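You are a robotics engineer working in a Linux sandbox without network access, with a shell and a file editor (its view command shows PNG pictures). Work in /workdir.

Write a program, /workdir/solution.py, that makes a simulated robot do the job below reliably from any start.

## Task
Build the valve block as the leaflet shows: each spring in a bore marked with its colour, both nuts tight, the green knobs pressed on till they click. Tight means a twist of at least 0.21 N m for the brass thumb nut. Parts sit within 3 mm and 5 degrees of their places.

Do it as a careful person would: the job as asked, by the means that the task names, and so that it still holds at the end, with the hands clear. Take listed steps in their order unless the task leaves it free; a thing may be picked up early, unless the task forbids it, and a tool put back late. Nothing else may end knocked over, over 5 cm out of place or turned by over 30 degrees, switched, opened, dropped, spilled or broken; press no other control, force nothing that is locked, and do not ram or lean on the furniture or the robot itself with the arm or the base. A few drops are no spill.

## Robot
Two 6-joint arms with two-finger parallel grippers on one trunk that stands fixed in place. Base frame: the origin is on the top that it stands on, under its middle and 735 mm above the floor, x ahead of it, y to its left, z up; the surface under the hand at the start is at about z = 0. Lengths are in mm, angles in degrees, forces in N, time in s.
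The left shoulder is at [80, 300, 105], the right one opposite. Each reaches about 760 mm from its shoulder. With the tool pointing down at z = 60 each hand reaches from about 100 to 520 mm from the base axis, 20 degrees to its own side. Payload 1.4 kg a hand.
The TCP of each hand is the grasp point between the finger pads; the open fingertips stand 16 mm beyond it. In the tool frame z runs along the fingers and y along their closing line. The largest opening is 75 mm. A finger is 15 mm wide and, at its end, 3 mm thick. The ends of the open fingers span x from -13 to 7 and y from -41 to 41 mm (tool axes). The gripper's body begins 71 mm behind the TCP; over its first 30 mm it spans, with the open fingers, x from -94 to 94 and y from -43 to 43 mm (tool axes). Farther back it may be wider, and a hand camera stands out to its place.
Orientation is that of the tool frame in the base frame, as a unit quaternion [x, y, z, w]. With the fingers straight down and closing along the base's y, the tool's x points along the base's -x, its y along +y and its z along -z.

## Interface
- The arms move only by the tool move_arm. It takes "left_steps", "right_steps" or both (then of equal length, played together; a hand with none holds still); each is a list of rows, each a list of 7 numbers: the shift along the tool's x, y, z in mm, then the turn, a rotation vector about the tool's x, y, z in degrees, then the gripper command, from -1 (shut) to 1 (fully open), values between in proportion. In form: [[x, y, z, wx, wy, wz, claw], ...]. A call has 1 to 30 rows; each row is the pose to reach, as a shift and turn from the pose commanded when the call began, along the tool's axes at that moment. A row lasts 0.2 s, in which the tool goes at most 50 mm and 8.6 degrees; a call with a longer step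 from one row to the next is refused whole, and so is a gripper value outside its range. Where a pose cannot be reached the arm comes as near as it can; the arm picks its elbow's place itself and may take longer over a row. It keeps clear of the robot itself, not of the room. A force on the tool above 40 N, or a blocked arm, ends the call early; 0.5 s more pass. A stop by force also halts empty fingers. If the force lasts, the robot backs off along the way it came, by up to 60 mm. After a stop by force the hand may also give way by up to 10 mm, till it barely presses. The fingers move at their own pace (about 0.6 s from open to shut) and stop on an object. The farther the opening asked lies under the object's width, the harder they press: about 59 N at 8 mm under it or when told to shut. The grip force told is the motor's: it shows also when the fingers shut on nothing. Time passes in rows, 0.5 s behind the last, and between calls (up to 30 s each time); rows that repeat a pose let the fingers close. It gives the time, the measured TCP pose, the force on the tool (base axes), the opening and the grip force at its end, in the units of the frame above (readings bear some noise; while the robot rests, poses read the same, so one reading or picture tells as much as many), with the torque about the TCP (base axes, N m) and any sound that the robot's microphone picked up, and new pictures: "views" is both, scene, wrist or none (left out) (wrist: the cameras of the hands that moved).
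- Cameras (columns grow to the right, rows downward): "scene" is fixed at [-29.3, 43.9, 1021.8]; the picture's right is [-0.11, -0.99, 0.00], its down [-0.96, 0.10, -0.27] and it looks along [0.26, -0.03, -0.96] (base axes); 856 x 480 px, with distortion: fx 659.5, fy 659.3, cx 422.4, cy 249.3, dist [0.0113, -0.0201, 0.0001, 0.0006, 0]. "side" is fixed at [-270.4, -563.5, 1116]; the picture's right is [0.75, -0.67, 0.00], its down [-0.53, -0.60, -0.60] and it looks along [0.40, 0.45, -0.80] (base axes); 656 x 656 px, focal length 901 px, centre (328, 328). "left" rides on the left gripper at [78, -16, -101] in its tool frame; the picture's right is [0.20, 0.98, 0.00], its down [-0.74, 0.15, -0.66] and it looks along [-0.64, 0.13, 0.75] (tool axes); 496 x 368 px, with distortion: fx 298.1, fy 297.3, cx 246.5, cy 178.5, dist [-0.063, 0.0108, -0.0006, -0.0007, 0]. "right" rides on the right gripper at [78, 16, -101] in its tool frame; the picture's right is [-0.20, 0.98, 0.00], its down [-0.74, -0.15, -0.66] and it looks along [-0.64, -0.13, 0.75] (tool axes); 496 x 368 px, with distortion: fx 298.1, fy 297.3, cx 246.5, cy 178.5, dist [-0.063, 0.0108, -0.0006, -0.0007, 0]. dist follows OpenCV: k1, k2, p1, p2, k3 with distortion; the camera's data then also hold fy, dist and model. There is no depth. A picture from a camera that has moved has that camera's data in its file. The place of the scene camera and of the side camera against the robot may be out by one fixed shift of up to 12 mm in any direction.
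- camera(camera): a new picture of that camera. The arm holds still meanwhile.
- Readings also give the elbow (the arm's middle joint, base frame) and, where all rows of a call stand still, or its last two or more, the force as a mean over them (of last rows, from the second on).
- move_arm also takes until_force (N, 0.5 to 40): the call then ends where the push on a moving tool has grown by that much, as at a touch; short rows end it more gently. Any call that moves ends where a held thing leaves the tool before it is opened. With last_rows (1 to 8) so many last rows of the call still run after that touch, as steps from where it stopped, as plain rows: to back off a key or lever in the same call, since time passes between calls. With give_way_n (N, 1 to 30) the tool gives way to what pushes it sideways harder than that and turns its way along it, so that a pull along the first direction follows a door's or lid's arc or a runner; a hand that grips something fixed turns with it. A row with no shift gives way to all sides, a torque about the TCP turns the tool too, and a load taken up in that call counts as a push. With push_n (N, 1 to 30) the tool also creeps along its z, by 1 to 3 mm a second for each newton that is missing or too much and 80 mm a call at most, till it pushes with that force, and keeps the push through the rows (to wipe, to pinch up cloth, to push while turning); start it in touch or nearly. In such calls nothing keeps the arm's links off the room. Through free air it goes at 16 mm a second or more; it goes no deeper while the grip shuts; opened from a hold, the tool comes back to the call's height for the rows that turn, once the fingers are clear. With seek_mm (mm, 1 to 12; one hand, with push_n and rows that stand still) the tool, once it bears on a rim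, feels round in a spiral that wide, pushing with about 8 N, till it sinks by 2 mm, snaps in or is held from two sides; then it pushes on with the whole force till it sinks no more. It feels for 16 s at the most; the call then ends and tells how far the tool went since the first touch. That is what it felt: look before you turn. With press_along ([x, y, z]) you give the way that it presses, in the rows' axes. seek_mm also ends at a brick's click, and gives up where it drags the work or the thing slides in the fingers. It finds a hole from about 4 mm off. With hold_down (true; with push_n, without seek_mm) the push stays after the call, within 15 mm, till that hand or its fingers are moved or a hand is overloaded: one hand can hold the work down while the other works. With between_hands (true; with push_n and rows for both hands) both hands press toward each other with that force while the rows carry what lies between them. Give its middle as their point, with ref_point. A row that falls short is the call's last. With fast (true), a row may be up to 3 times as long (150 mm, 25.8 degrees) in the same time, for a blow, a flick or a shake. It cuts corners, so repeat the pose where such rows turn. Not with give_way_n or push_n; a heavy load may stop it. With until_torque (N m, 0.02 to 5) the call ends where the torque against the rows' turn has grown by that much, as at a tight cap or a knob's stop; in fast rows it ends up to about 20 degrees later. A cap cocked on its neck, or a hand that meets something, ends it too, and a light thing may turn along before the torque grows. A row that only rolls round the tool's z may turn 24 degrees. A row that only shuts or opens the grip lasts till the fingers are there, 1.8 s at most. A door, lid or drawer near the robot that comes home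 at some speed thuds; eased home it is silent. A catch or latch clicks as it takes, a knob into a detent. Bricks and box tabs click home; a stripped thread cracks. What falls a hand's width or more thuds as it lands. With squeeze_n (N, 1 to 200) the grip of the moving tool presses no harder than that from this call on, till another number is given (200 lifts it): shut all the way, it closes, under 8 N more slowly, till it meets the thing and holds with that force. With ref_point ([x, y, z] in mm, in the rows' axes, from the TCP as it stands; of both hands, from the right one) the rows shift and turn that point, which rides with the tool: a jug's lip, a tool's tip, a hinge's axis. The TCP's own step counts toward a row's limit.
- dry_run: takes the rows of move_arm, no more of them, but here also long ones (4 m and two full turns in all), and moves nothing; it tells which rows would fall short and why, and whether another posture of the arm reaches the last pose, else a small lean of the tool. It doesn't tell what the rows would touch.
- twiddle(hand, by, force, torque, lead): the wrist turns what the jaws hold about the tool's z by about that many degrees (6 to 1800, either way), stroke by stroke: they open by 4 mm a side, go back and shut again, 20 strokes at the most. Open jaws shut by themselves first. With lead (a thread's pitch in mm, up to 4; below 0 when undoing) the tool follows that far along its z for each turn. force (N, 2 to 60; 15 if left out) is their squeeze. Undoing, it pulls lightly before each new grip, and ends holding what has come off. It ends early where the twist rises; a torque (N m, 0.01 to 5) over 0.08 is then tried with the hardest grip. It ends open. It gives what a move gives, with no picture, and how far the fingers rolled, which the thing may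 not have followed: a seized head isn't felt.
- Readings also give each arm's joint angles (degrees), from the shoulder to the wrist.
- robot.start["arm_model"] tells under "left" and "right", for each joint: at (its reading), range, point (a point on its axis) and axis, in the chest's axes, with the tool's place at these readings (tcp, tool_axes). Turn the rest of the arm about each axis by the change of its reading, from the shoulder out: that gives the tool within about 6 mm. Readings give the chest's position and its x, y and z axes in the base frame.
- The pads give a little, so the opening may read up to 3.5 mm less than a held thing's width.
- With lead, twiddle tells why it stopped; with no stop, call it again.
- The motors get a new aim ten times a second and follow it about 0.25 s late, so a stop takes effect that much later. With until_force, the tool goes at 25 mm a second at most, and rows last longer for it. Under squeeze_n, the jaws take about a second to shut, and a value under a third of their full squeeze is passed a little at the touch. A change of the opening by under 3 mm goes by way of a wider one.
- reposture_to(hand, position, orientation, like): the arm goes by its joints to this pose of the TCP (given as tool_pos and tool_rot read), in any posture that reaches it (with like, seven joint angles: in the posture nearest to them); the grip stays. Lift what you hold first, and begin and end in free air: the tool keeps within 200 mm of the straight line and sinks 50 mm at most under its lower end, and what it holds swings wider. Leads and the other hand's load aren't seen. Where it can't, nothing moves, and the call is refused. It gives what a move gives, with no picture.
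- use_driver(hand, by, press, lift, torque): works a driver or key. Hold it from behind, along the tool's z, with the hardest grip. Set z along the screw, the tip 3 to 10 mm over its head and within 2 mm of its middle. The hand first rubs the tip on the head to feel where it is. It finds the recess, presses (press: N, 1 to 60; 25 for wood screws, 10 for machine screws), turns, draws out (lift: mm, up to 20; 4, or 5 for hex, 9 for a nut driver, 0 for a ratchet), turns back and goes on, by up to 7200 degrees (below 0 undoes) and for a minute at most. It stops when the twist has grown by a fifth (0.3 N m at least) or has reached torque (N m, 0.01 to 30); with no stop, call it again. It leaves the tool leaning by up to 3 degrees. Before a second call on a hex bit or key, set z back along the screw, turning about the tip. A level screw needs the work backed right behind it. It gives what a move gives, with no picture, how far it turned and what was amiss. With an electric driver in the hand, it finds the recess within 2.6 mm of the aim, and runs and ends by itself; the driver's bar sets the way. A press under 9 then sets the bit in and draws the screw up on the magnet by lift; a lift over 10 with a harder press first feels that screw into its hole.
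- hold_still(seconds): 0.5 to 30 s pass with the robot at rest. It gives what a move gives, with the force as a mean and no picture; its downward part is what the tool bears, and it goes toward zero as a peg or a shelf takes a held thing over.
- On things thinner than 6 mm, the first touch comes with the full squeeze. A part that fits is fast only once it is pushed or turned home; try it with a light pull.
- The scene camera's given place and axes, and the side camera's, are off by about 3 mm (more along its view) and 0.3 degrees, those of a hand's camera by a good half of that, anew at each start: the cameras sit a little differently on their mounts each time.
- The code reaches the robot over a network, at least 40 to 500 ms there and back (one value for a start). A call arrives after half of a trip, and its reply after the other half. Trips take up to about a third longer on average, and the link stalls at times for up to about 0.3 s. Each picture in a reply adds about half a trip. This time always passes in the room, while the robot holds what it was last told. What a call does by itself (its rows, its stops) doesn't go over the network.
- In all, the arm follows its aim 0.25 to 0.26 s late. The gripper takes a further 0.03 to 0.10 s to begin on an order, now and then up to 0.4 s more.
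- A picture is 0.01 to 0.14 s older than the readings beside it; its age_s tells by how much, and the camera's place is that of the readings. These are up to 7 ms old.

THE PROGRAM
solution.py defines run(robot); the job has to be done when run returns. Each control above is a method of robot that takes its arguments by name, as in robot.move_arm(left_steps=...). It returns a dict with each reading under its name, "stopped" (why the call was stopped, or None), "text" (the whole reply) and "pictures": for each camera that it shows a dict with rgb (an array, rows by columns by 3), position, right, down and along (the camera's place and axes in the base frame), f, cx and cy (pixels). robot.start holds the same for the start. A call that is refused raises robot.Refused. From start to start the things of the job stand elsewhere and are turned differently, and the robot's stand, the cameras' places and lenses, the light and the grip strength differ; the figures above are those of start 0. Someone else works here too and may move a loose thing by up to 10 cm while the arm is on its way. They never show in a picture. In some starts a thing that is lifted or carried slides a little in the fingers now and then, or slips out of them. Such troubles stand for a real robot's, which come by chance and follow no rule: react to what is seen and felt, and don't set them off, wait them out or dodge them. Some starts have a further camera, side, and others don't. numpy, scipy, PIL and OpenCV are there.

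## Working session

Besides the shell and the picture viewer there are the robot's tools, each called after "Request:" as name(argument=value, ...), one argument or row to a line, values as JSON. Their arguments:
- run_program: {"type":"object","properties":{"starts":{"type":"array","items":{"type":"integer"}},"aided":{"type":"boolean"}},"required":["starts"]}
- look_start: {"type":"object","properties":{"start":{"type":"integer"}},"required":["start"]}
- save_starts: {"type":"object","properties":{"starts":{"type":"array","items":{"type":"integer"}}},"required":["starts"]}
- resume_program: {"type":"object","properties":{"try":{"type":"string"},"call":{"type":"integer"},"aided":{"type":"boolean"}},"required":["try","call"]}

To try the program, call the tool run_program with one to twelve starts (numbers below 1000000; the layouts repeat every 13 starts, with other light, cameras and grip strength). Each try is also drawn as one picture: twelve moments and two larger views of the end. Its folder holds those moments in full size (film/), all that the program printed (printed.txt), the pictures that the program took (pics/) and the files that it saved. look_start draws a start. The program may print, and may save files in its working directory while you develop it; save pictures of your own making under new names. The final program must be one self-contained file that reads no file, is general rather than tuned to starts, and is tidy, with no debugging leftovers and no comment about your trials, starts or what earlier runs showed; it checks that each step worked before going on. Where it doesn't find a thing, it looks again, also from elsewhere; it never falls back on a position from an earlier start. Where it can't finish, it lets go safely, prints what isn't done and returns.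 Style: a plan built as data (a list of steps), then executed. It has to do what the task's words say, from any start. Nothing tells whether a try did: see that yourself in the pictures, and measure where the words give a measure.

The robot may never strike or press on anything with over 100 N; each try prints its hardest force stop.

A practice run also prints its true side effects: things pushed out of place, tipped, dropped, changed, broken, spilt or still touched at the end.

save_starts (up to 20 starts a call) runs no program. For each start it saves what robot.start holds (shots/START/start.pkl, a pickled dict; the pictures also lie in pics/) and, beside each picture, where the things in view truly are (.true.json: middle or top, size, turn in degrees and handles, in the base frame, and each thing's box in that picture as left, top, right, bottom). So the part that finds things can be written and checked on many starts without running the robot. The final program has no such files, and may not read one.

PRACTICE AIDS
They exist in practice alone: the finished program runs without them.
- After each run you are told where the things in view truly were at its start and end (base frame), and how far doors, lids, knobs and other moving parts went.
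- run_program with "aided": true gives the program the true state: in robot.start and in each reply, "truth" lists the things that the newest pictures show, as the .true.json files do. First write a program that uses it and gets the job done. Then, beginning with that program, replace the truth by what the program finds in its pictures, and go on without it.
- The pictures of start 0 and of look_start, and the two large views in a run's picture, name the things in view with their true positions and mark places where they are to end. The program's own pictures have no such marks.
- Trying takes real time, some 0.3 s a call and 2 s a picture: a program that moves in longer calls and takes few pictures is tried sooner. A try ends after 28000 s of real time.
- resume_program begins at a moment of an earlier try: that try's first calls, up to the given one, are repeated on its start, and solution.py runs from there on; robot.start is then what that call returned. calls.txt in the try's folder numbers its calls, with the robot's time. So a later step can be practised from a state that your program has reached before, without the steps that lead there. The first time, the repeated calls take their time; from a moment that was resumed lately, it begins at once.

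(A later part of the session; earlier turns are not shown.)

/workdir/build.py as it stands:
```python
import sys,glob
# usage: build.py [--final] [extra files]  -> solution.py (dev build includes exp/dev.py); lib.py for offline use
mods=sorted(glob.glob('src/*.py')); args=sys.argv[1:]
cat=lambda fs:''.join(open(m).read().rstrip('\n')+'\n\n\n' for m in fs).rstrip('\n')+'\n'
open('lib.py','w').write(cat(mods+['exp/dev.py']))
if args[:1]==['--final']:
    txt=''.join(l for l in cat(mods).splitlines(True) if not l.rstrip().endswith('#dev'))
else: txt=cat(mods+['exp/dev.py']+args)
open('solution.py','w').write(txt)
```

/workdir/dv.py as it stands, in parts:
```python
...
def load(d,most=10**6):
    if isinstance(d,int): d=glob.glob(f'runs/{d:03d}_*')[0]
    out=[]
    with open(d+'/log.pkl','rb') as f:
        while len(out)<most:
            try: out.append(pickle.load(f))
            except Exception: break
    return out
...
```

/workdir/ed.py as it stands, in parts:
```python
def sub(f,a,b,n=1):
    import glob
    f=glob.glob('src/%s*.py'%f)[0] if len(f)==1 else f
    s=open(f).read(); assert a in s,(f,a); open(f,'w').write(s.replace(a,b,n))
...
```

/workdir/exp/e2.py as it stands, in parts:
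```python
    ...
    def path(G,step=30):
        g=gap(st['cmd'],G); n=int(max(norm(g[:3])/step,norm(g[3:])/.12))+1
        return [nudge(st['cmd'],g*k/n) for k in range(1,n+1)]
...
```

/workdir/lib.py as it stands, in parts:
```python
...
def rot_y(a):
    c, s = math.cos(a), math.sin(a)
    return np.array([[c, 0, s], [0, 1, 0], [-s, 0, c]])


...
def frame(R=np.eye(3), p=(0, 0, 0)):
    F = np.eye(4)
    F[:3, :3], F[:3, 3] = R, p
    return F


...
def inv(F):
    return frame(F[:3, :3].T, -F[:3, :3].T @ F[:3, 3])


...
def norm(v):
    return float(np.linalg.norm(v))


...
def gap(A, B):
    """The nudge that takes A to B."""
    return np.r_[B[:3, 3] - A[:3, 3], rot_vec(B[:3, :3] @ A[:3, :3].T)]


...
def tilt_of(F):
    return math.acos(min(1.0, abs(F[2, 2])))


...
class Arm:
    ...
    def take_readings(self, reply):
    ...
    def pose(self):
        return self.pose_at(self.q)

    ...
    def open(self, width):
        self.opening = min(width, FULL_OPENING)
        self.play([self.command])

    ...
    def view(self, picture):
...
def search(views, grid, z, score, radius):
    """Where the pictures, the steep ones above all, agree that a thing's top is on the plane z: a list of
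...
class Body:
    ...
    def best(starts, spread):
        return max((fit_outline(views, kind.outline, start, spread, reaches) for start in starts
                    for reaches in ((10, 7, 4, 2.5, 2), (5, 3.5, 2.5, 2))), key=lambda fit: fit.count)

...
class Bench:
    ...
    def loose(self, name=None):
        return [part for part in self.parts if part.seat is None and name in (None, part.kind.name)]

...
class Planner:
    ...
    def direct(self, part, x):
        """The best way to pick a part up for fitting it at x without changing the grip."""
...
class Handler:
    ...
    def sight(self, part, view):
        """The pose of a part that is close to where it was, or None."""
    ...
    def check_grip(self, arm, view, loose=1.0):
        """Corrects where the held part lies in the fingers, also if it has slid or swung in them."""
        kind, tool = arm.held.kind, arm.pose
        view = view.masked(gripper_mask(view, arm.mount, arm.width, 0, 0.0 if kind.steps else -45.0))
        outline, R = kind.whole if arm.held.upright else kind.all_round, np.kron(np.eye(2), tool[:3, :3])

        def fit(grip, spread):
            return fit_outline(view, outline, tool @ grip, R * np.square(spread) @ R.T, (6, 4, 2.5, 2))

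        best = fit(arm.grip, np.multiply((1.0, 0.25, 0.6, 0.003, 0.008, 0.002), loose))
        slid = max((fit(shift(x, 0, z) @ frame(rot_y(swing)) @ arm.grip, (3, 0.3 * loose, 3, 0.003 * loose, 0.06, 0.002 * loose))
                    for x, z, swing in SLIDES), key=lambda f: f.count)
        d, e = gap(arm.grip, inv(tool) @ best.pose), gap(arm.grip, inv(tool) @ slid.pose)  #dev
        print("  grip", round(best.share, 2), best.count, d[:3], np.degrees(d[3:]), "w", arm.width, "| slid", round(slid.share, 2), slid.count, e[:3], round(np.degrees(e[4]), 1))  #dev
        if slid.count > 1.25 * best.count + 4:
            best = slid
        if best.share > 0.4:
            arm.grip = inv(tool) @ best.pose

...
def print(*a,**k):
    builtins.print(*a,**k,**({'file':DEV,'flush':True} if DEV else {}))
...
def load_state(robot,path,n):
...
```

```bash
cd /workdir && grep -n "0.51 18" -B8 -A62 runs/041_start128/dev.txt | cut -c1-150 | grep -v "body\|over miss" | head -60; sed -n 1,30p exp/dev.py; cat ed.py
```

```text
333-  examine nut [ 178.94 -293.43    8.04] [(0.87, array([ 178.39, -291.95,    8.01]), array([-0.,  0.,  1.]), 17)] call 661
334-  pick nut left merit 0.61 score 0.92 [ 178.39 -291.95    0.01] tilt 35 yaw -73 gape 45 call 661
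335-  sight nut 0.89 49 [-2.6  0.9  1. ] [-0.09  0.    0.  ]
336-  reached [-0.84 -1.68  5.74]
337-  width 26.9 36.7 [-0.47  0.25  3.01]
338-  grip 0.5 18 [0.62 0.06 0.05] [-0.   -0.12  0.  ] w 26.9 | slid 0.46 19 [-4.23 -0.16  5.09] 2.8
339-  grip 0.58 21 [-0.01 -0.01 -0.13] [ 0.01 -0.1  -0.  ] w 26.9 | slid 0.71 25 [ 0.18 -0.1  -0.09] -2.0
341:  grip 0.51 18 [-0.09 -0.03 -0.02] [ 0.   -0.01 -0.  ] w 26.9 | slid 0.75 27 [ 0.1  -0.04  0.04] -1.7
344-  peck [ 0.  0. 24.] [ 3.62 -1.18 31.08] [-3.8, -0.3, 6.7]
345-  grip 0.66 23 [ 0.09 -0.04  0.07] [ 0.    0.01 -0.  ] w 26.9 | slid 0.64 23 [-0.66  0.    2.15] -7.3
348-  peck [ 0.  0. 24.] [ 3.5  -1.54 31.09] [0.1, 0.5, 4.6]
350-  peck [ 1.2  0.  24. ] [ 5.88 -0.8  31.24] [-0.4, -0.5, 5.9]
352-  peck [-1.2  0.  24. ] [ 3.87 -1.11 31.04] [-0.7, 1.2, 6.1]
353-  grip 0.74 26 [ 0.01 -0.03  0.03] [ 0.    0.01 -0.  ] w 26.9 | slid 0.71 25 [-0.41 -0.06  0.72] -1.0
356-  peck [ 0.  1. 24.] [ 3.19  0.   31.76] [0.9, 0.0, 3.6]
357-  grip 0.71 25 [-0.02 -0.03  0.02] [ 0.  0. -0.] w 26.9 | slid 0.71 25 [-0.37 -0.06  0.6 ] -0.8
360-  peck [ 0. -1. 24.] [ 2.48 -2.   31.59] [0.3, -0.3, 3.7]
362-  peck [ 0.  0. 24.] [ 3.28 -0.96 31.44] [-1.5, -1.7, 4.4]
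364-  peck [ 0.  0. 24.] [ 2.84 -0.98 31.35] [0.2, 0.0, 5.5]
365-  grip 0.66 23 [ 0.02 -0.03  0.01] [ 0.   -0.01 -0.  ] w 26.9 | slid 0.71 25 [-0.35 -0.07  0.65] -1.1
368-  peck [ 2.3  0.  24. ] [ 4.3  -0.11 31.51] [0.0, -0.1, 4.1]
369-  grip 0.69 24 [ 0.01 -0.03 -0.  ] [ 0.   -0.02 -0.  ] w 26.9 | slid 0.74 26 [-0.32 -0.06  0.56] -1.0
372-  peck [-2.3  0.  24. ] [-3.19 -0.46 30.52] [-2.7, 1.1, 6.6]
374-  peck [ 1.2  1.2 24. ] [ 3.82  1.51 31.2 ] [0.2, -0.9, 4.8]
376-  peck [-1.2 -1.2 24. ] [ 1.8  -2.18 31.34] [0.0, -0.5, 4.5]
377-  grip 0.74 26 [ 0.01 -0.02  0.  ] [ 0. -0. -0.] w 26.9 | slid 0.77 27 [-0.24 -0.06  0.43] -0.8
380-  peck [ 1.2 -1.2 24. ] [ 4.86 -1.05 31.31] [1.0, 0.5, 4.0]
381-  grip 0.69 24 [ 0.02 -0.02 -0.  ] [ 0.   -0.02 -0.  ] w 26.9 | slid 0.69 24 [-0.27 -0.07  0.53] -1.1
384-  peck [-1.2  1.2 24. ] [ 2.52  0.62 31.49] [0.3, -0.3, 3.7]
386-  peck [ 3.4  0.  24. ] [ 6.21 -0.31 31.53] [0.6, 0.0, 2.6]
388-  peck [-3.4  0.  24. ] [-4.93 -0.45 24.16] [0.8, 0.3, -0.1]
389-  peck [-4.93 -0.45 20.  ] [-5.33 -0.77 22.53] [0.9, 0.3, 3.8]
391-  height nut 0.56 31 [0.2  0.03 0.55]
392-  swing left 0 [367.71 122.29] call 743
394-   twist 1 0.22 0.33 
395-   twist 2 0.28 0.26 
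396-   twist 3 0.32 0.29 
397-   twist 4 0.35 0.34 
398-   twist 5 0.31 0.37 
399-   twist 6 0.34 0.38 
400-   twist 7 0.39 0.42 
401-   twist 8 0.38 0.5 
402-   twist 9 0.49 0.44 
403-  tight after turns 6.1
import pickle, traceback, zlib, time as _time
np.set_printoptions(precision=2,suppress=True,linewidth=200)
import builtins, sys as _sys
DEV=open('dev.txt','w') if _sys.argv[0:1]!=['-c'] and __name__!='lib' else None
def print(*a,**k):
    builtins.print(*a,**k,**({'file':DEV,'flush':True} if DEV else {}))
NOTES=[]; STATES=[]; T0=_time.time()
def note(s): NOTES.append(s); print('##',s)
class Logged:
    def __init__(self,robot):
        self.robot=robot; self.start=robot.start; self.Refused=robot.Refused; self.n=0
        self.f=open('log.pkl','wb'); self.put('start',{},robot.start)
    def put(self,name,kw,r):
        pickle.dump((name,kw,dict(r,wall=_time.time()-T0,cpu=_time.process_time())),self.f); self.f.flush()
    def __getattr__(self,name):
        fn=getattr(self.robot,name)
        def call(**kw):
            try: r=fn(**kw)
            except self.Refused as e:
                note('REFUSED %s %s'%(name,e)); raise
            self.n+=1; self.put(name,kw,r)
            if r.get('heard') and 'snap' not in r['heard']: note('heard %s call %d'%(r['heard'],self.n))
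            if r.get('stopped'): note('stopped %s call %d'%(r['stopped'],self.n))
            return r
        return call
def report(job):
    b=job.bench; print('body',b.body.pose[:3,3],round(np.degrees(yaw_of(b.body.pose)),2),b.body.colours,'call',job.robot.n)
    for a in b.arms.values(): print(' ',a.hand,a.calibrated,np.degrees(a.offset),a.stand[:3,3],np.degrees(rot_vec(a.stand[:3,:3])))
    for k in KINDS: print(' ',k,' '.join('(%.0f,%.0f,%.0f %.2f%s%s)'%(*p.pose[:3,3],p.score,' M'*p.moved,' L'*(not p.upright)) for p in b.loose(k)))
    cnt={k:len(b.loose(k))+len(b.fitted(k)) for k in KINDS}; note('stock '+' '.join(str(v) for v in cnt.values()))
def sub(f,a,b,n=1):
    import glob
    f=glob.glob('src/%s*.py'%f)[0] if len(f)==1 else f
    s=open(f).read(); assert a in s,(f,a); open(f,'w').write(s.replace(a,b,n))
def cut(f,a,b,new):
    import glob
    f=glob.glob('src/%s*.py'%f)[0] if len(f)==1 else f
    s=open(f).read(); i=s.index(a); j=s.index(b,i) if b else len(s); open(f,'w').write(s[:i]+new+s[j:])
```

```bash
cd /workdir && cat > t47.py <<'E'
from dv import *
import re
for f in sorted(glob.glob('runs/0[234]*_start*/dev.txt')):
    if int(f[5:8])<22 or int(f[5:8]) in (25,26,27,28): continue
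    T=open(f).read().split('\n'); ev=[]
    for i,l in enumerate(T):
        m=re.search(r'\((left|right) hand\): the held thing left.*call (\d+)',l)
        if m:
            pk=[x for x in T[:i] if x.startswith('  pick')]
            if pk: ev.append((m.group(1),int(m.group(2)),pk[-1]))
    if not ev or not os.path.exists(f[:-7]+'log.pkl'): continue
    L=load(f[:-8],max(e[1] for e in ev)+1)
    for h,n,pk in ev:
        if n>=len(L): continue
        n0=int(pk.split('call')[1])
        if n0>=len(L): continue
        # time of the grasp
        g=[k for k in range(n0,n) if L[k][2].get(h+'_grasp_force',0)>3 and L[k][2].get(h+'_width',0)>3]
        g=g[0] if g else n0
        print(f[5:17],pk.split('merit')[0][7:],'calls after grasp',n-g,'dt %.0f'%(L[n][2]['time']-L[g][2]['time']),'from',np.round(L[g][2][h+'_tool_pos']),'at',np.round(L[n][2][h+'_tool_pos']))
E
python3 t47.py 2>&1 | cut -c1-170
```

```text
037_start79/ liner left  calls after grasp 2 dt 5 from [221. 250.  44.] at [250. 224. 106.]
037_start85/ spool right  calls after grasp 2 dt 5 from [ 351. -352.   63.] at [ 371. -315.  152.]
037_start89/ spool right  calls after grasp 2 dt 4 from [ 286. -165.   66.] at [ 296. -149.  126.]
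037_start89/ nut right  calls after grasp 1 dt 2 from [ 149. -299.   32.] at [ 148. -298.   56.]
038_start115 knob right  calls after grasp 2 dt 5 from [ 367. -238.   22.] at [ 378. -191.   86.]
041_start128 liner left  calls after grasp 2 dt 5 from [342.  86.  46.] at [302. 102. 117.]
041_start128 spool right  calls after grasp 1 dt 3 from [ 282. -206.   64.] at [ 282. -206.   88.]
041_start91/ liner left  calls after grasp 1 dt 2 from [224. 394.  44.] at [223. 393.  69.]
041_start94/ nut right  calls after grasp 2 dt 6 from [ 251. -342.   22.] at [ 287. -287.  119.]
041_start95/ liner left  calls after grasp 92 dt 133 from [146. 258.  46.] at [331.   0.  72.]
```

```bash
cd /workdir && cp -r src old/src_043 && python3 - <<'E'
from ed import *
sub('l',"if slid.count > 1.25 * best.count + 4:","if slid.count > 1.25 * best.count + 4 and slid.share > best.share + 0.1:")
E
python3 build.py >/dev/null; cp old/final_043.py solution.py
cat > t48.py <<'E'
from dv import *
import lib
L=load('runs/041_start95',205)
job=load_state(None,'runs/041_start95/states.pkl',110)
arm=job.bench.arms['left']; H=job.handler
for n in range(1,111):
    if 'left_tool_pos' in L[n][2]: pass
part=min(job.bench.loose('liner'),key=lambda p:norm(p.pose[:2,3]-(146,260)))
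for a in job.bench.arms.values(): a.take_readings(L[110][2])
pick=job.planner.direct(part,57.0)
print(pick.arm.hand,np.degrees(tilt_of(pick.grip)),pick.merit)
part.pose=pick.pose; grip=pick.grip
for n in range(111,205):
    r=L[n][2]
    for a in job.bench.arms.values(): a.take_readings(r)
    if n==111: pose=H.sight(part,arm.view(r['pictures']['left']))
    if n==114:
        actual=inv(arm.pose)@pose
        arm.held,arm.grip=part,frame(rot_y(gap(grip,actual)[4])@grip[:3,:3],(actual[0,3],grip[1,3],actual[2,3])); g0=arm.grip
    if n>=115 and 'left' in r.get('pictures',{}):
        H.check_grip(arm,arm.view(r['pictures']['left']),1.0 if n<118 else .6)
        print(n,'total',gap(g0,arm.grip)[:3],np.degrees(gap(g0,arm.grip)[4]).round(1))
E
python3 t48.py 2>&1 | cut -c1-150
```

```text
left 25.000000000000004 0.6308615221067715
  sight liner 0.83 45 [-1.12 -0.19  0.12] [ 0.   -0.01  0.  ]
  grip 0.47 20 [0.5  0.06 0.06] [ 0.02 -0.07  0.  ] w 23.7 | slid 0.4 27 [ 4.31 -0.05  0.23] 4.6
115 total [0.5  0.06 0.06] -0.1
  grip 0.58 25 [ 0.04 -0.01 -0.02] [-0. -0. -0.] w 23.8 | slid 0.58 42 [ 5.26 -0.04  1.45] 7.3
117 total [0.54 0.05 0.04] -0.1
  grip 0.63 27 [ 0.   -0.01 -0.02] [-0. -0. -0.] w 23.8 | slid 0.49 36 [ 5.95 -0.03  1.34] 8.1
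118 total [0.54 0.05 0.03] -0.1
  grip 0.53 23 [ 0.02 -0.   -0.02] [-0. -0. -0.] w 23.8 | slid 0.48 35 [ 5.43 -0.01  1.45] 7.4
123 total [0.55 0.04 0.  ] -0.1
  grip 0.58 25 [ 0.02 -0.   -0.01] [-0. -0. -0.] w 23.8 | slid 0.51 37 [ 5.91 -0.01  1.56] 8.1
139 total [ 0.57  0.04 -0.  ] -0.1
  grip 0.58 25 [ 0.01 -0.01 -0.02] [-0. -0. -0.] w 23.8 | slid 0.52 38 [5.69 0.01 1.93] 8.1
142 total [ 0.58  0.03 -0.02] -0.1
  grip 0.6 26 [ 0.    0.01 -0.01] [ 0. -0.  0.] w 23.8 | slid 0.52 38 [5.93 0.01 1.57] 8.1
158 total [ 0.58  0.04 -0.04] -0.1
  grip 0.63 27 [ 0.01 -0.   -0.01] [-0. -0. -0.] w 23.8 | slid 0.51 37 [ 6.36 -0.03  1.22] 8.4
163 total [ 0.59  0.04 -0.05] -0.1
  grip 0.58 25 [ 0.01  0.   -0.02] [ 0. -0.  0.] w 23.8 | slid 0.53 36 [ 4.34 -0.02  0.77] 5.6
181 total [ 0.6   0.04 -0.07] -0.1
  grip 0.65 28 [ 0.02 -0.   -0.01] [-0.   -0.01 -0.  ] w 23.8 | slid 0.54 40 [5.45 0.   1.53] 7.5
187 total [ 0.61  0.04 -0.08] -0.1
```

```bash
cd /workdir && python3 build.py --final && python3 lint.py && diff old/final_043.py solution.py; cp solution.py old/final_044.py
```

```text
unused top []
unused local liner_crown {'eye'}
unused local gasket_outline {'eye'}
unused local cover_crown {'eye'}
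long lines [] lines 2484
[]
['print("%s the %s: %s" % (step.action, step.kind, trouble))', 'print("While standing clear:", trouble)', 'print("The valve block is built.")', 'print("Stopped: %s. Not done: %s." % (trouble, left))']
channels {'light': 12, 'red': 6, 'green': 2, 'blue': 3, 'brass': 8, 'redness': 2, 'greenness': 5, 'blueness': 2, 'brassness': 8, 'warmth': 5, 'sheen': 5, 'wood': 4, 'cork': 3, 'orange': 2, 'steel': 3, 'ringed': 2}
2083c2083
<         if slid.count > 1.25 * best.count + 4:
---
>         if slid.count > 1.25 * best.count + 4 and slid.share > best.share + 0.1:
```

Request:
run_program(
  starts=[117,118,119,120,121,122,123,124,125,126,127,141],
)

```text
start 117: the program ran to its end; ended at 2166 s after 782 calls; force stops 0; side effects: none; picture: runs/044_start117/film.png
truly, at the start (base frame, mm): valve liner middle [322.0, 127.0, 22.0], turned -74.0 degrees; valve spring middle [230.0, -148.0, 29.0], turned -95.0 degrees; valve spool middle [286.0, -114.0, 37.0], turned -95.0 degrees; valve liner middle [376.0, -85.0, 22.0], turned 2.0 degrees; valve spring middle [234.0, -109.0, 29.0], turned -95.0 degrees; valve spool middle [282.0, -153.0, 37.0], turned -95.0 degrees; valve liner middle [226.0, 389.0, 22.0], turned -151.0 degrees; valve spring middle [227.0, -188.0, 29.0], turned -95.0 degrees; valve spool middle [278.0, -193.0, 37.0], turned -95.0 degrees; valve liner middle [307.0, 34.0, 22.0], turned -86.0 degrees; valve spring middle [223.0, -228.0, 29.0], turned -95.0 degrees; valve spool middle [275.0, -233.0, 37.0], turned -95.0 degrees; fibre gasket middle [297.0, 285.0, 15.0], turned -92.0 degrees; valve cover middle [238.0, 251.0, 21.0], turned 178.0 degrees; spool knob middle [224.0, 231.0, 8.0], turned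 -61.0 degrees; spool knob middle [-17.0, -150.0, 8.0], turned -164.0 degrees
truly, at the end (base frame, mm): valve spring middle [210.0, -7.0, 17.0], turned -136.0 degrees; valve spool middle [210.0, -7.0, 58.0], turned -136.0 degrees; valve liner middle [210.0, 69.0, 30.0], turned 142.0 degrees; valve spring middle [211.0, 31.0, 17.0], turned -146.0 degrees; valve spool middle [210.0, 31.0, 58.0], turned 44.0 degrees; valve liner middle [210.0, 107.0, 30.0], turned 172.0 degrees; valve spring middle [210.0, 69.0, 17.0], turned -139.0 degrees; valve spool middle [210.0, 69.0, 58.0], turned 55.0 degrees; valve liner middle [210.0, 31.0, 30.0], turned -36.0 degrees; valve spring middle [210.0, 107.0, 17.0], turned 66.0 degrees; valve spool middle [210.0, 107.0, 58.0], turned -96.0 degrees; fibre gasket middle [210.0, 50.0, 51.0], turned -90.0 degrees; valve cover middle [210.0, 49.0, 58.0], turned 90.0 degrees; spool knob middle [210.0, 107.0, 88.0], turned -53.0 degrees; spool knob middle [210.0, 31.0, 88.0], turned -144.0 degrees; spool knob middle [210.0, -7.0, 88.0], turned -150.0 degrees
put in the blue spring: no blue spring is to be seen
press on the knob: no knob is to be seen
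The valve block is built.

start 118: the program ran to its end; ended at 1779 s after 653 calls; force stops 0; side effects: none; picture: runs/044_start118/film.png
truly, at the start (base frame, mm): valve liner middle [281.0, 170.0, 22.0], turned -31.0 degrees; valve spring middle [284.0, -321.0, 29.0], turned -71.0 degrees; valve spool middle [320.0, -266.0, 37.0], turned -71.0 degrees; valve liner middle [329.0, -170.0, 22.0], turned -123.0 degrees; valve spring middle [271.0, -283.0, 29.0], turned -71.0 degrees; valve spool middle [333.0, -304.0, 37.0], turned -71.0 degrees; valve liner middle [58.0, 131.0, 22.0], turned 140.0 degrees; valve spring middle [296.0, -359.0, 29.0], turned -71.0 degrees; valve spool middle [346.0, -342.0, 37.0], turned -71.0 degrees; valve liner middle [221.0, 251.0, 22.0], turned -178.0 degrees; valve spring middle [309.0, -396.0, 29.0], turned -71.0 degrees; valve spool middle [359.0, -380.0, 37.0], turned -71.0 degrees; fibre gasket middle [349.0, 151.0, 21.0], turned -86.0 degrees; valve cover middle [311.0, 325.0, 15.0], turned -96.0 degrees; spool knob middle [73.0, -172.0, 8.0], turned 173.0 degrees; spool knob middle [475.0, -447.0, 8.0], turned -56.0 degrees
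truly, at the end (base frame, mm): valve liner middle [260.0, -81.0, 30.0], turned -171.0 degrees; valve spring middle [260.0, -43.0, 17.0], turned -71.0 degrees; valve spool middle [260.0, -157.0, 58.0], turned -81.0 degrees; valve spring middle [260.0, -81.0, 17.0], turned -81.0 degrees; valve spool middle [260.0, -44.0, 58.0], turned -72.0 degrees; valve liner middle [260.0, -119.0, 30.0], turned -18.0 degrees; valve spring middle [260.0, -119.0, 17.0], turned -78.0 degrees; valve spool middle [260.0, -119.0, 58.0], turned -61.0 degrees; valve liner middle [260.0, -43.0, 30.0], turned 22.0 degrees; valve spring middle [259.0, -158.0, 17.0], turned -70.0 degrees; valve spool middle [260.0, -81.0, 58.0], turned -61.0 degrees; fibre gasket middle [260.0, -99.0, 51.0], turned -90.0 degrees; valve cover middle [260.0, -101.0, 58.0], turned 90.0 degrees; spool knob middle [260.0, -81.0, 88.0], turned -88.0 degrees; spool knob middle [260.0, -119.0, 88.0], turned -37.0 degrees; spool knob middle [260.0, -157.0, 88.0], turned 110.0 degrees
The valve block is built.

start 119: the program ran to its end; ended at 1623 s after 595 calls; force stops 0; side effects: none; picture: runs/044_start119/film.png
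truly, at the start (base frame, mm): valve liner middle [194.0, 35.0, 22.0], turned 84.0 degrees; valve spring middle [248.0, -204.0, 29.0], turned -91.0 degrees; valve spool middle [301.0, -165.0, 37.0], turned -91.0 degrees; valve liner middle [209.0, 164.0, 22.0], turned 97.0 degrees; valve spring middle [249.0, -164.0, 29.0], turned -91.0 degrees; valve spool middle [300.0, -205.0, 37.0], turned -91.0 degrees; valve liner middle [322.0, 37.0, 22.0], turned -25.0 degrees; valve spring middle [248.0, -244.0, 29.0], turned -91.0 degrees; valve spool middle [300.0, -245.0, 37.0], turned -91.0 degrees; valve liner middle [420.0, 58.0, 22.0], turned 78.0 degrees; valve spring middle [247.0, -284.0, 29.0], turned -91.0 degrees; valve spool middle [299.0, -285.0, 37.0], turned -91.0 degrees; fibre gasket middle [315.0, 262.0, 15.0], turned -85.0 degrees; valve cover middle [418.0, -101.0, 6.0], turned -77.0 degrees; spool knob middle [329.0, -44.0, 8.0], turned -169.0 degrees; spool knob middle [496.0, -324.0, 8.0], turned 12.0 degrees
truly, at the end (base frame, mm): valve liner middle [260.0, -19.0, 30.0], turned -6.0 degrees; valve spring middle [261.0, 57.0, 17.0], turned 54.0 degrees; valve spool middle [260.0, 57.0, 58.0], turned 39.0 degrees; valve liner middle [260.0, 19.0, 30.0], turned 127.0 degrees; valve spring middle [260.0, 20.0, 17.0], turned -119.0 degrees; valve spool middle [260.0, 19.0, 58.0], turned 59.0 degrees; valve liner middle [260.0, -57.0, 30.0], turned -6.0 degrees; valve spring middle [259.0, -19.0, 17.0], turned -111.0 degrees; valve spool middle [260.0, -57.0, 58.0], turned -101.0 degrees; valve liner middle [261.0, 57.0, 30.0], turned 98.0 degrees; valve spring middle [259.0, -57.0, 17.0], turned -102.0 degrees; valve spool middle [260.0,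 -19.0, 58.0], turned -101.0 degrees; fibre gasket middle [260.0, 0.0, 51.0], turned -90.0 degrees; valve cover middle [261.0, 0.0, 58.0], turned -90.0 degrees; spool knob middle [260.0, -19.0, 88.0], turned 151.0 degrees; spool knob middle [260.0, 19.0, 88.0], turned 12.0 degrees
The valve block is built.

start 120: the program ran to its end; ended at 1879 s after 696 calls; force stops 0; side effects: none; picture: runs/044_start120/film.png
truly, at the start (base frame, mm): valve liner middle [241.0, 325.0, 22.0], turned 129.0 degrees; valve spring middle [342.0, -278.0, 29.0], turned -92.0 degrees; valve spool middle [395.0, -240.0, 37.0], turned -92.0 degrees; valve liner middle [360.0, -166.0, 22.0], turned 48.0 degrees; valve spring middle [343.0, -239.0, 29.0], turned -92.0 degrees; valve spool middle [394.0, -280.0, 37.0], turned -92.0 degrees; valve liner middle [151.0, 167.0, 22.0], turned 164.0 degrees; valve spring middle [341.0, -318.0, 29.0], turned -92.0 degrees; valve spool middle [393.0, -320.0, 37.0], turned -92.0 degrees; valve liner middle [481.0, -142.0, 22.0], turned 90.0 degrees; valve spring middle [339.0, -358.0, 29.0], turned -92.0 degrees; valve spool middle [391.0, -360.0, 37.0], turned -92.0 degrees; fibre gasket middle [334.0, 103.0, 15.0], turned -88.0 degrees; valve cover middle [322.0, 186.0, 22.0], turned -151.0 degrees; spool knob middle [347.0, -436.0, 8.0], turned -144.0 degrees; spool knob middle [438.0, -17.0, 8.0], turned 119.0 degrees
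truly, at the end (base frame, mm): valve liner middle [260.0, -119.0, 30.0], turned -61.0 degrees; valve spring middle [260.0, -43.0, 17.0], turned -92.0 degrees; valve spool middle [261.0, -119.0, 58.0], turned -102.0 degrees; valve liner middle [260.0, -157.0, 30.0], turned 27.0 degrees; valve spring middle [260.0, -81.0, 17.0], turned -103.0 degrees; valve spool middle [261.0, -157.0, 58.0], turned -98.0 degrees; valve liner middle [260.0, -81.0, 30.0], turned 54.0 degrees; valve spring middle [260.0, -119.0, 17.0], turned -92.0 degrees; valve spool middle [260.0, -81.0, 58.0], turned -92.0 degrees; valve liner middle [261.0, -43.0, 30.0], turned -39.0 degrees; valve spring middle [261.0, -157.0, 17.0], turned -81.0 degrees; valve spool middle [261.0, -43.0, 58.0], turned -82.0 degrees; fibre gasket middle [261.0, -100.0, 51.0], turned -90.0 degrees; valve cover middle [261.0, -100.0, 58.0], turned 90.0 degrees; spool knob middle [261.0, -157.0, 88.0], turned -113.0 degrees; spool knob middle [261.0, -43.0, 88.0], turned 179.0 degrees
put in the liner: the liner is not where it was
The valve block is built.

start 121: the program ran to its end; ended at 1922 s after 701 calls; force stops 0; side effects: none; picture: runs/044_start121/film.png
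truly, at the start (base frame, mm): valve liner middle [431.0, 64.0, 22.0], turned -148.0 degrees; valve spring middle [269.0, -207.0, 29.0], turned -94.0 degrees; valve spool middle [324.0, -170.0, 37.0], turned -94.0 degrees; valve liner middle [331.0, -36.0, 22.0], turned 67.0 degrees; valve spring middle [272.0, -167.0, 29.0], turned -94.0 degrees; valve spool middle [321.0, -210.0, 37.0], turned -94.0 degrees; valve liner middle [145.0, 259.0, 22.0], turned -118.0 degrees; valve spring middle [267.0, -247.0, 29.0], turned -94.0 degrees; valve spool middle [319.0, -250.0, 37.0], turned -94.0 degrees; valve liner middle [360.0, 396.0, 22.0], turned 55.0 degrees; valve spring middle [265.0, -287.0, 29.0], turned -94.0 degrees; valve spool middle [316.0, -290.0, 37.0], turned -94.0 degrees; fibre gasket middle [364.0, 189.0, 30.0], turned -91.0 degrees; valve cover middle [446.0, 293.0, 17.0], turned 10.0 degrees; spool knob middle [133.0, 47.0, 8.0], turned -152.0 degrees; spool knob middle [370.0, -109.0, 8.0], turned -90.0 degrees
truly, at the end (base frame, mm): valve liner middle [260.0, -19.0, 30.0], turned 173.0 degrees; valve spring middle [260.0, -57.0, 17.0], turned -114.0 degrees; valve spool middle [260.0, -57.0, 58.0], turned 46.0 degrees; valve liner middle [260.0, 57.0, 30.0], turned 47.0 degrees; valve spring middle [260.0, 19.0, 17.0], turned 38.0 degrees; valve spool middle [260.0, 19.0, 58.0], turned -84.0 degrees; valve liner middle [260.0, -57.0, 30.0], turned 93.0 degrees; valve spring middle [260.0, -18.0, 17.0], turned -110.0 degrees; valve spool middle [260.0, -19.0, 58.0], turned -94.0 degrees; valve liner middle [260.0, 19.0, 30.0], turned 36.0 degrees; valve spring middle [260.0, 57.0, 17.0], turned -84.0 degrees; valve spool middle [260.0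, 57.0, 58.0], turned -84.0 degrees; fibre gasket middle [260.0, 1.0, 51.0], turned -90.0 degrees; valve cover middle [260.0, 0.0, 58.0], turned 90.0 degrees; spool knob middle [260.0, 57.0, 88.0], turned -82.0 degrees; spool knob middle [260.0, 19.0, 88.0], turned -80.0 degrees
press on the knob: the fingers missed the knob
The valve block is built.

start 122: the program ran to its end; ended at 1734 s after 686 calls; force stops 0; side effects: none; picture: runs/044_start122/film.png
truly, at the start (base frame, mm): valve liner middle [173.0, -152.0, 22.0], turned 137.0 degrees; valve spring middle [252.0, -412.0, 29.0], turned -105.0 degrees; valve spool middle [313.0, -387.0, 37.0], turned -105.0 degrees; valve liner middle [404.0, -118.0, 22.0], turned -130.0 degrees; valve spring middle [263.0, -373.0, 29.0], turned -105.0 degrees; valve spool middle [303.0, -426.0, 37.0], turned -105.0 degrees; valve liner middle [188.0, -38.0, 22.0], turned -126.0 degrees; valve spring middle [242.0, -451.0, 29.0], turned -105.0 degrees; valve spool middle [292.0, -464.0, 37.0], turned -105.0 degrees; valve liner middle [247.0, 139.0, 22.0], turned 95.0 degrees; valve spring middle [232.0, -489.0, 29.0], turned -105.0 degrees; valve spool middle [282.0, -503.0, 37.0], turned -105.0 degrees; fibre gasket middle [343.0, 43.0, 15.0], turned -84.0 degrees; valve cover middle [112.0, 39.0, 6.0], turned 88.0 degrees; spool knob middle [406.0, -473.0, 8.0], turned 165.0 degrees; spool knob middle [204.0, -224.0, 8.0], turned 15.0 degrees
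truly, at the end (base frame, mm): valve liner middle [260.0, -181.0, 30.0], turned 86.0 degrees; valve spring middle [260.0, -142.0, 17.0], turned -66.0 degrees; valve spool middle [260.0, -181.0, 58.0], turned -87.0 degrees; valve liner middle [260.0, -257.0, 30.0], turned -160.0 degrees; valve spring middle [259.0, -219.0, 17.0], turned -84.0 degrees; valve spool middle [261.0, -257.0, 58.0], turned -75.0 degrees; valve liner middle [260.0, -219.0, 30.0], turned 165.0 degrees; valve spring middle [260.0, -181.0, 17.0], turned -66.0 degrees; valve spool middle [260.0, -143.0, 58.0], turned -65.0 degrees; valve liner middle [259.0, -143.0, 30.0], turned 135.0 degrees; valve spring middle [260.0, -257.0, 17.0], turned -66.0 degrees; valve spool middle [260.0, -219.0, 58.0], turned -64.0 degrees; fibre gasket middle [259.0, -200.0, 51.0], turned -90.0 degrees; valve cover middle [260.0, -200.0, 58.0], turned 90.0 degrees; spool knob middle [261.0, -257.0, 88.0], turned -166.0 degrees; spool knob middle [260.0, -143.0, 88.0], turned -135.0 degrees
The valve block is built.

start 123: the program ran to its end; ended at 1749 s after 673 calls; force stops 0; side effects: none; picture: runs/044_start123/film.png
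truly, at the start (base frame, mm): valve liner middle [63.0, -86.0, 22.0], turned 83.0 degrees; valve spring middle [252.0, -301.0, 29.0], turned -84.0 degrees; valve spool middle [299.0, -256.0, 37.0], turned -84.0 degrees; valve liner middle [97.0, 139.0, 22.0], turned 167.0 degrees; valve spring middle [247.0, -261.0, 29.0], turned -84.0 degrees; valve spool middle [303.0, -295.0, 37.0], turned -84.0 degrees; valve liner middle [232.0, 94.0, 22.0], turned 16.0 degrees; valve spring middle [256.0, -341.0, 29.0], turned -84.0 degrees; valve spool middle [308.0, -335.0, 37.0], turned -84.0 degrees; valve liner middle [144.0, 23.0, 22.0], turned -39.0 degrees; valve spring middle [260.0, -380.0, 29.0], turned -84.0 degrees; valve spool middle [312.0, -375.0, 37.0], turned -84.0 degrees; fibre gasket middle [346.0, 123.0, 21.0], turned -94.0 degrees; valve cover middle [320.0, 314.0, 14.0], turned -74.0 degrees; spool knob middle [388.0, -163.0, 8.0], turned -116.0 degrees; spool knob middle [432.0, -440.0, 8.0], turned 112.0 degrees
truly, at the end (base frame, mm): valve liner middle [260.0, -119.0, 30.0], turned 82.0 degrees; valve spring middle [259.0, -43.0, 17.0], turned -84.0 degrees; valve spool middle [260.0, -81.0, 58.0], turned -94.0 degrees; valve liner middle [260.0, -43.0, 30.0], turned 66.0 degrees; valve spring middle [259.0, -81.0, 17.0], turned -94.0 degrees; valve spool middle [260.0, -43.0, 58.0], turned -84.0 degrees; valve liner middle [260.0, -81.0, 30.0], turned 7.0 degrees; valve spring middle [260.0, -118.0, 17.0], turned -54.0 degrees; valve spool middle [260.0, -157.0, 58.0], turned -74.0 degrees; valve liner middle [260.0, -157.0, 30.0], turned -119.0 degrees; valve spring middle [261.0, -157.0, 17.0], turned -68.0 degrees; valve spool middle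 [260.0, -119.0, 58.0], turned -64.0 degrees; fibre gasket middle [260.0, -101.0, 51.0], turned -90.0 degrees; valve cover middle [260.0, -99.0, 58.0], turned 90.0 degrees; spool knob middle [260.0, -157.0, 88.0], turned -136.0 degrees; spool knob middle [260.0, -119.0, 88.0], turned 132.0 degrees
lay on the gasket: the cover is not where it was
The valve block is built.

start 124: the program ran to its end; ended at 1428 s after 618 calls; force stops 0; side effects: none; picture: runs/044_start124/film.png
truly, at the start (base frame, mm): valve liner middle [123.0, 69.0, 22.0], turned 95.0 degrees; valve spring middle [296.0, -311.0, 29.0], turned -85.0 degrees; valve spool middle [344.0, -267.0, 37.0], turned -85.0 degrees; valve liner middle [319.0, -119.0, 22.0], turned -150.0 degrees; valve spring middle [293.0, -272.0, 29.0], turned -85.0 degrees; valve spool middle [348.0, -307.0, 37.0], turned -85.0 degrees; valve liner middle [260.0, 163.0, 22.0], turned -165.0 degrees; valve spring middle [299.0, -351.0, 29.0], turned -85.0 degrees; valve spool middle [351.0, -347.0, 37.0], turned -85.0 degrees; valve liner middle [209.0, 287.0, 22.0], turned 26.0 degrees; valve spring middle [302.0, -391.0, 29.0], turned -85.0 degrees; valve spool middle [354.0, -387.0, 37.0], turned -85.0 degrees; fibre gasket middle [346.0, 199.0, 15.0], turned -98.0 degrees; valve cover middle [428.0, -30.0, 14.0], turned 95.0 degrees; spool knob middle [441.0, -146.0, 8.0], turned -100.0 degrees; spool knob middle [129.0, -178.0, 8.0], turned -24.0 degrees
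truly, at the end (base frame, mm): valve liner middle [260.0, -69.0, 30.0], turned 15.0 degrees; valve spring middle [259.0, -107.0, 17.0], turned -85.0 degrees; valve spool middle [260.0, -107.0, 58.0], turned -97.0 degrees; valve liner middle [260.0, -107.0, 30.0], turned -180.0 degrees; valve spring middle [260.0, -31.0, 17.0], turned -96.0 degrees; valve spool middle [260.0, 7.0, 58.0], turned -85.0 degrees; valve liner middle [260.0, -31.0, 30.0], turned -125.0 degrees; valve spring middle [260.0, -69.0, 17.0], turned -69.0 degrees; valve spool middle [260.0, -69.0, 58.0], turned -75.0 degrees; valve liner middle [260.0, 7.0, 30.0], turned 16.0 degrees; valve spring middle [260.0, 8.0, 17.0], turned -67.0 degrees; valve spool middle [260.0, -31.0, 58.0], turned -66.0 degrees; fibre gasket middle [260.0, -49.0, 51.0], turned -90.0 degrees; valve cover middle [259.0, -50.0, 58.0], turned 90.0 degrees; spool knob middle [260.0, 7.0, 88.0], turned -140.0 degrees; spool knob middle [260.0, -69.0, 88.0], turned -64.0 degrees
The valve block is built.

start 125: the program ran to its end; ended at 1736 s after 680 calls; force stops 0; side effects: none; picture: runs/044_start125/film.png
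truly, at the start (base frame, mm): valve liner middle [223.0, 276.0, 22.0], turned 97.0 degrees; valve spring middle [331.0, -208.0, 29.0], turned -94.0 degrees; valve spool middle [385.0, -172.0, 37.0], turned -94.0 degrees; valve liner middle [272.0, 231.0, 22.0], turned 0.0 degrees; valve spring middle [334.0, -168.0, 29.0], turned -94.0 degrees; valve spool middle [382.0, -212.0, 37.0], turned -94.0 degrees; valve liner middle [180.0, 328.0, 22.0], turned -61.0 degrees; valve spring middle [328.0, -248.0, 29.0], turned -94.0 degrees; valve spool middle [379.0, -252.0, 37.0], turned -94.0 degrees; valve liner middle [495.0, 317.0, 22.0], turned 149.0 degrees; valve spring middle [325.0, -288.0, 29.0], turned -94.0 degrees; valve spool middle [376.0, -292.0, 37.0], turned -94.0 degrees; fibre gasket middle [334.0, 188.0, 15.0], turned -93.0 degrees; valve cover middle [450.0, 25.0, 15.0], turned -94.0 degrees; spool knob middle [416.0, -77.0, 11.0], turned 27.0 degrees; spool knob middle [376.0, -400.0, 8.0], turned -99.0 degrees
truly, at the end (base frame, mm): valve liner middle [260.0, -19.0, 30.0], turned 116.0 degrees; valve spring middle [260.0, 57.0, 17.0], turned -114.0 degrees; valve spool middle [260.0, 19.0, 58.0], turned 55.0 degrees; valve liner middle [260.0, -57.0, 30.0], turned -148.0 degrees; valve spring middle [259.0, -19.0, 17.0], turned -124.0 degrees; valve spool middle [260.0, 57.0, 58.0], turned -94.0 degrees; valve spring middle [261.0, 19.0, 17.0], turned -106.0 degrees; valve spool middle [260.0, -57.0, 58.0], turned -105.0 degrees; valve spring middle [260.0, -57.0, 17.0], turned -97.0 degrees; valve spool middle [260.0, -19.0, 58.0], turned -96.0 degrees; fibre gasket middle [260.0, 0.0, 51.0], turned -90.0 degrees; valve cover middle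 [260.0, 0.0, 58.0], turned -90.0 degrees; spool knob middle [260.0, 19.0, 88.0], turned -6.0 degrees; spool knob middle [260.0, -57.0, 88.0], turned -99.0 degrees; spool knob middle [260.0, 57.0, 88.0], turned 38.0 degrees; spool knob middle [260.0, -19.0, 88.0], turned -52.0 degrees
screw on the nut: the nut is not where it was
The valve block is built.

start 126: the program ran to its end; ended at 1679 s after 645 calls; force stops 0; side effects: none; picture: runs/044_start126/film.png
truly, at the start (base frame, mm): valve liner middle [329.0, -1.0, 22.0], turned 5.0 degrees; valve spring middle [254.0, -270.0, 29.0], turned -69.0 degrees; valve spool middle [289.0, -214.0, 37.0], turned -69.0 degrees; valve liner middle [289.0, 455.0, 22.0], turned 94.0 degrees; valve spring middle [240.0, -232.0, 29.0], turned -69.0 degrees; valve spool middle [303.0, -251.0, 37.0], turned -69.0 degrees; valve liner middle [135.0, -19.0, 22.0], turned 22.0 degrees; valve spring middle [268.0, -307.0, 29.0], turned -69.0 degrees; valve spool middle [317.0, -289.0, 37.0], turned -69.0 degrees; valve liner middle [177.0, 125.0, 22.0], turned -51.0 degrees; valve spring middle [282.0, -345.0, 29.0], turned -69.0 degrees; valve spool middle [331.0, -326.0, 37.0], turned -69.0 degrees; fibre gasket middle [337.0, 210.0, 15.0], turned -88.0 degrees; valve cover middle [445.0, 286.0, 20.0], turned -6.0 degrees; spool knob middle [128.0, -250.0, 8.0], turned 59.0 degrees; spool knob middle [384.0, -55.0, 8.0], turned -76.0 degrees
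truly, at the end (base frame, mm): valve liner middle [260.0, 57.0, 30.0], turned 54.0 degrees; valve spring middle [261.0, 57.0, 17.0], turned -79.0 degrees; valve spool middle [260.0, 19.0, 58.0], turned 80.0 degrees; valve liner middle [260.0, -19.0, 30.0], turned 64.0 degrees; valve spring middle [260.0, -20.0, 17.0], turned -90.0 degrees; valve spool middle [261.0, -19.0, 58.0], turned -79.0 degrees; valve liner middle [260.0, 19.0, 30.0], turned -58.0 degrees; valve spring middle [260.0, 20.0, 17.0], turned -69.0 degrees; valve spool middle [260.0, -57.0, 58.0], turned -70.0 degrees; valve liner middle [260.0, -57.0, 30.0], turned 156.0 degrees; valve spring middle [261.0, -57.0, 17.0], turned -61.0 degrees; valve spool middle [260.0, 57.0, 58.0], turned 121.0 degrees; fibre gasket middle [260.0, 1.0, 51.0], turned -90.0 degrees; valve cover middle [260.0, 0.0, 58.0], turned -90.0 degrees; spool knob middle [260.0, -57.0, 88.0], turned -131.0 degrees; spool knob middle [260.0, 57.0, 88.0], turned -126.0 degrees
The valve block is built.

start 127: the program ran to its end; ended at 2112 s after 748 calls; force stops 0; side effects: none; picture: runs/044_start127/film.png
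truly, at the start (base frame, mm): valve liner middle [351.0, 266.0, 22.0], turned 108.0 degrees; valve spring middle [192.0, 28.0, 29.0], turned -70.0 degrees; valve spool middle [227.0, 84.0, 37.0], turned -70.0 degrees; valve liner middle [160.0, 299.0, 22.0], turned 24.0 degrees; valve spring middle [179.0, 66.0, 29.0], turned -70.0 degrees; valve spool middle [241.0, 46.0, 37.0], turned -70.0 degrees; valve liner middle [250.0, 669.0, 22.0], turned -144.0 degrees; valve spring middle [206.0, -9.0, 29.0], turned -70.0 degrees; valve spool middle [255.0, 9.0, 37.0], turned -70.0 degrees; valve liner middle [525.0, 592.0, 22.0], turned 43.0 degrees; valve spring middle [219.0, -47.0, 29.0], turned -70.0 degrees; valve spool middle [268.0, -29.0, 37.0], turned -70.0 degrees; fibre gasket middle [345.0, 535.0, 15.0], turned -82.0 degrees; valve cover middle [151.0, 528.0, 6.0], turned -72.0 degrees; spool knob middle [319.0, 379.0, 8.0], turned -50.0 degrees; spool knob middle [293.0, 156.0, 8.0], turned -87.0 degrees
truly, at the end (base frame, mm): valve liner middle [261.0, 243.0, 30.0], turned 135.0 degrees; valve spring middle [260.0, 357.0, 17.0], turned -10.0 degrees; valve spool middle [261.0, 243.0, 58.0], turned -20.0 degrees; valve liner middle [261.0, 319.0, 30.0], turned -6.0 degrees; valve spring middle [261.0, 281.0, 17.0], turned -12.0 degrees; valve spool middle [261.0, 281.0, 58.0], turned -10.0 degrees; valve liner middle [261.0, 281.0, 30.0], turned 135.0 degrees; valve spring middle [260.0, 319.0, 17.0], turned 0.0 degrees; valve spool middle [261.0, 319.0, 58.0], turned -10.0 degrees; valve liner middle [260.0, 357.0, 30.0], turned 4.0 degrees; valve spring middle [260.0, 242.0, 17.0], turned 21.0 degrees; valve spool middle [260.0, 357.0, 58.0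], turned -41.0 degrees; fibre gasket middle [261.0, 299.0, 51.0], turned -90.0 degrees; valve cover middle [260.0, 300.0, 58.0], turned -90.0 degrees; spool knob middle [261.0, 243.0, 88.0], turned -70.0 degrees; spool knob middle [261.0, 319.0, 88.0], turned -57.0 degrees
put in the liner: the liner is not where it was
press on the knob: the fingers missed the knob
The valve block is built.

start 141: the program ran to its end; ended at 1809 s after 623 calls; force stops 0; side effects: none; picture: runs/044_start141/film.png
truly, at the start (base frame, mm): valve liner middle [113.0, 455.0, 22.0], turned 57.0 degrees; valve spring middle [234.0, -125.0, 29.0], turned -90.0 degrees; valve spool middle [286.0, -85.0, 37.0], turned -90.0 degrees; valve liner middle [337.0, 150.0, 22.0], turned 81.0 degrees; valve spring middle [234.0, -85.0, 29.0], turned -90.0 degrees; valve spool middle [286.0, -125.0, 37.0], turned -90.0 degrees; valve liner middle [399.0, 141.0, 22.0], turned 137.0 degrees; valve spring middle [234.0, -165.0, 29.0], turned -90.0 degrees; valve spool middle [286.0, -165.0, 37.0], turned -90.0 degrees; valve liner middle [345.0, 84.0, 22.0], turned 134.0 degrees; valve spring middle [234.0, -205.0, 29.0], turned -90.0 degrees; valve spool middle [286.0, -205.0, 37.0], turned -90.0 degrees; fibre gasket middle [351.0, 327.0, 15.0], turned -94.0 degrees; valve cover middle [265.0, 351.0, 6.0], turned 88.0 degrees; spool knob middle [365.0, -240.0, 8.0], turned 21.0 degrees; spool knob middle [400.0, -104.0, 8.0], turned 51.0 degrees
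truly, at the end (base frame, mm): valve liner middle [261.0, 157.0, 30.0], turned -13.0 degrees; valve spring middle [261.0, 157.0, 17.0], turned 79.0 degrees; valve liner middle [260.0, 43.0, 30.0], turned 111.0 degrees; valve spring middle [260.0, 80.0, 17.0], turned -79.0 degrees; valve spool middle [261.0, 119.0, 58.0], turned -40.0 degrees; valve liner middle [261.0, 119.0, 30.0], turned 157.0 degrees; valve spring middle [260.0, 119.0, 17.0], turned -31.0 degrees; valve spool middle [260.0, 43.0, 58.0], turned -110.0 degrees; valve liner middle [260.0, 81.0, 30.0], turned 173.0 degrees; valve spring middle [260.0, 42.0, 17.0], turned -108.0 degrees; valve spool middle [260.0, 157.0, 58.0], turned -90.0 degrees; fibre gasket middle [260.0, 99.0, 51.0], turned 90.0 degrees; valve cover middle [261.0, 100.0, 58.0], turned -90.0 degrees; spool knob middle [261.0, 157.0, 88.0], turned 51.0 degrees; spool knob middle [260.0, 43.0, 88.0], turned 41.0 degrees; spool knob middle [260.0, 81.0, 88.0], turned 57.0 degrees
The valve block is built.
```

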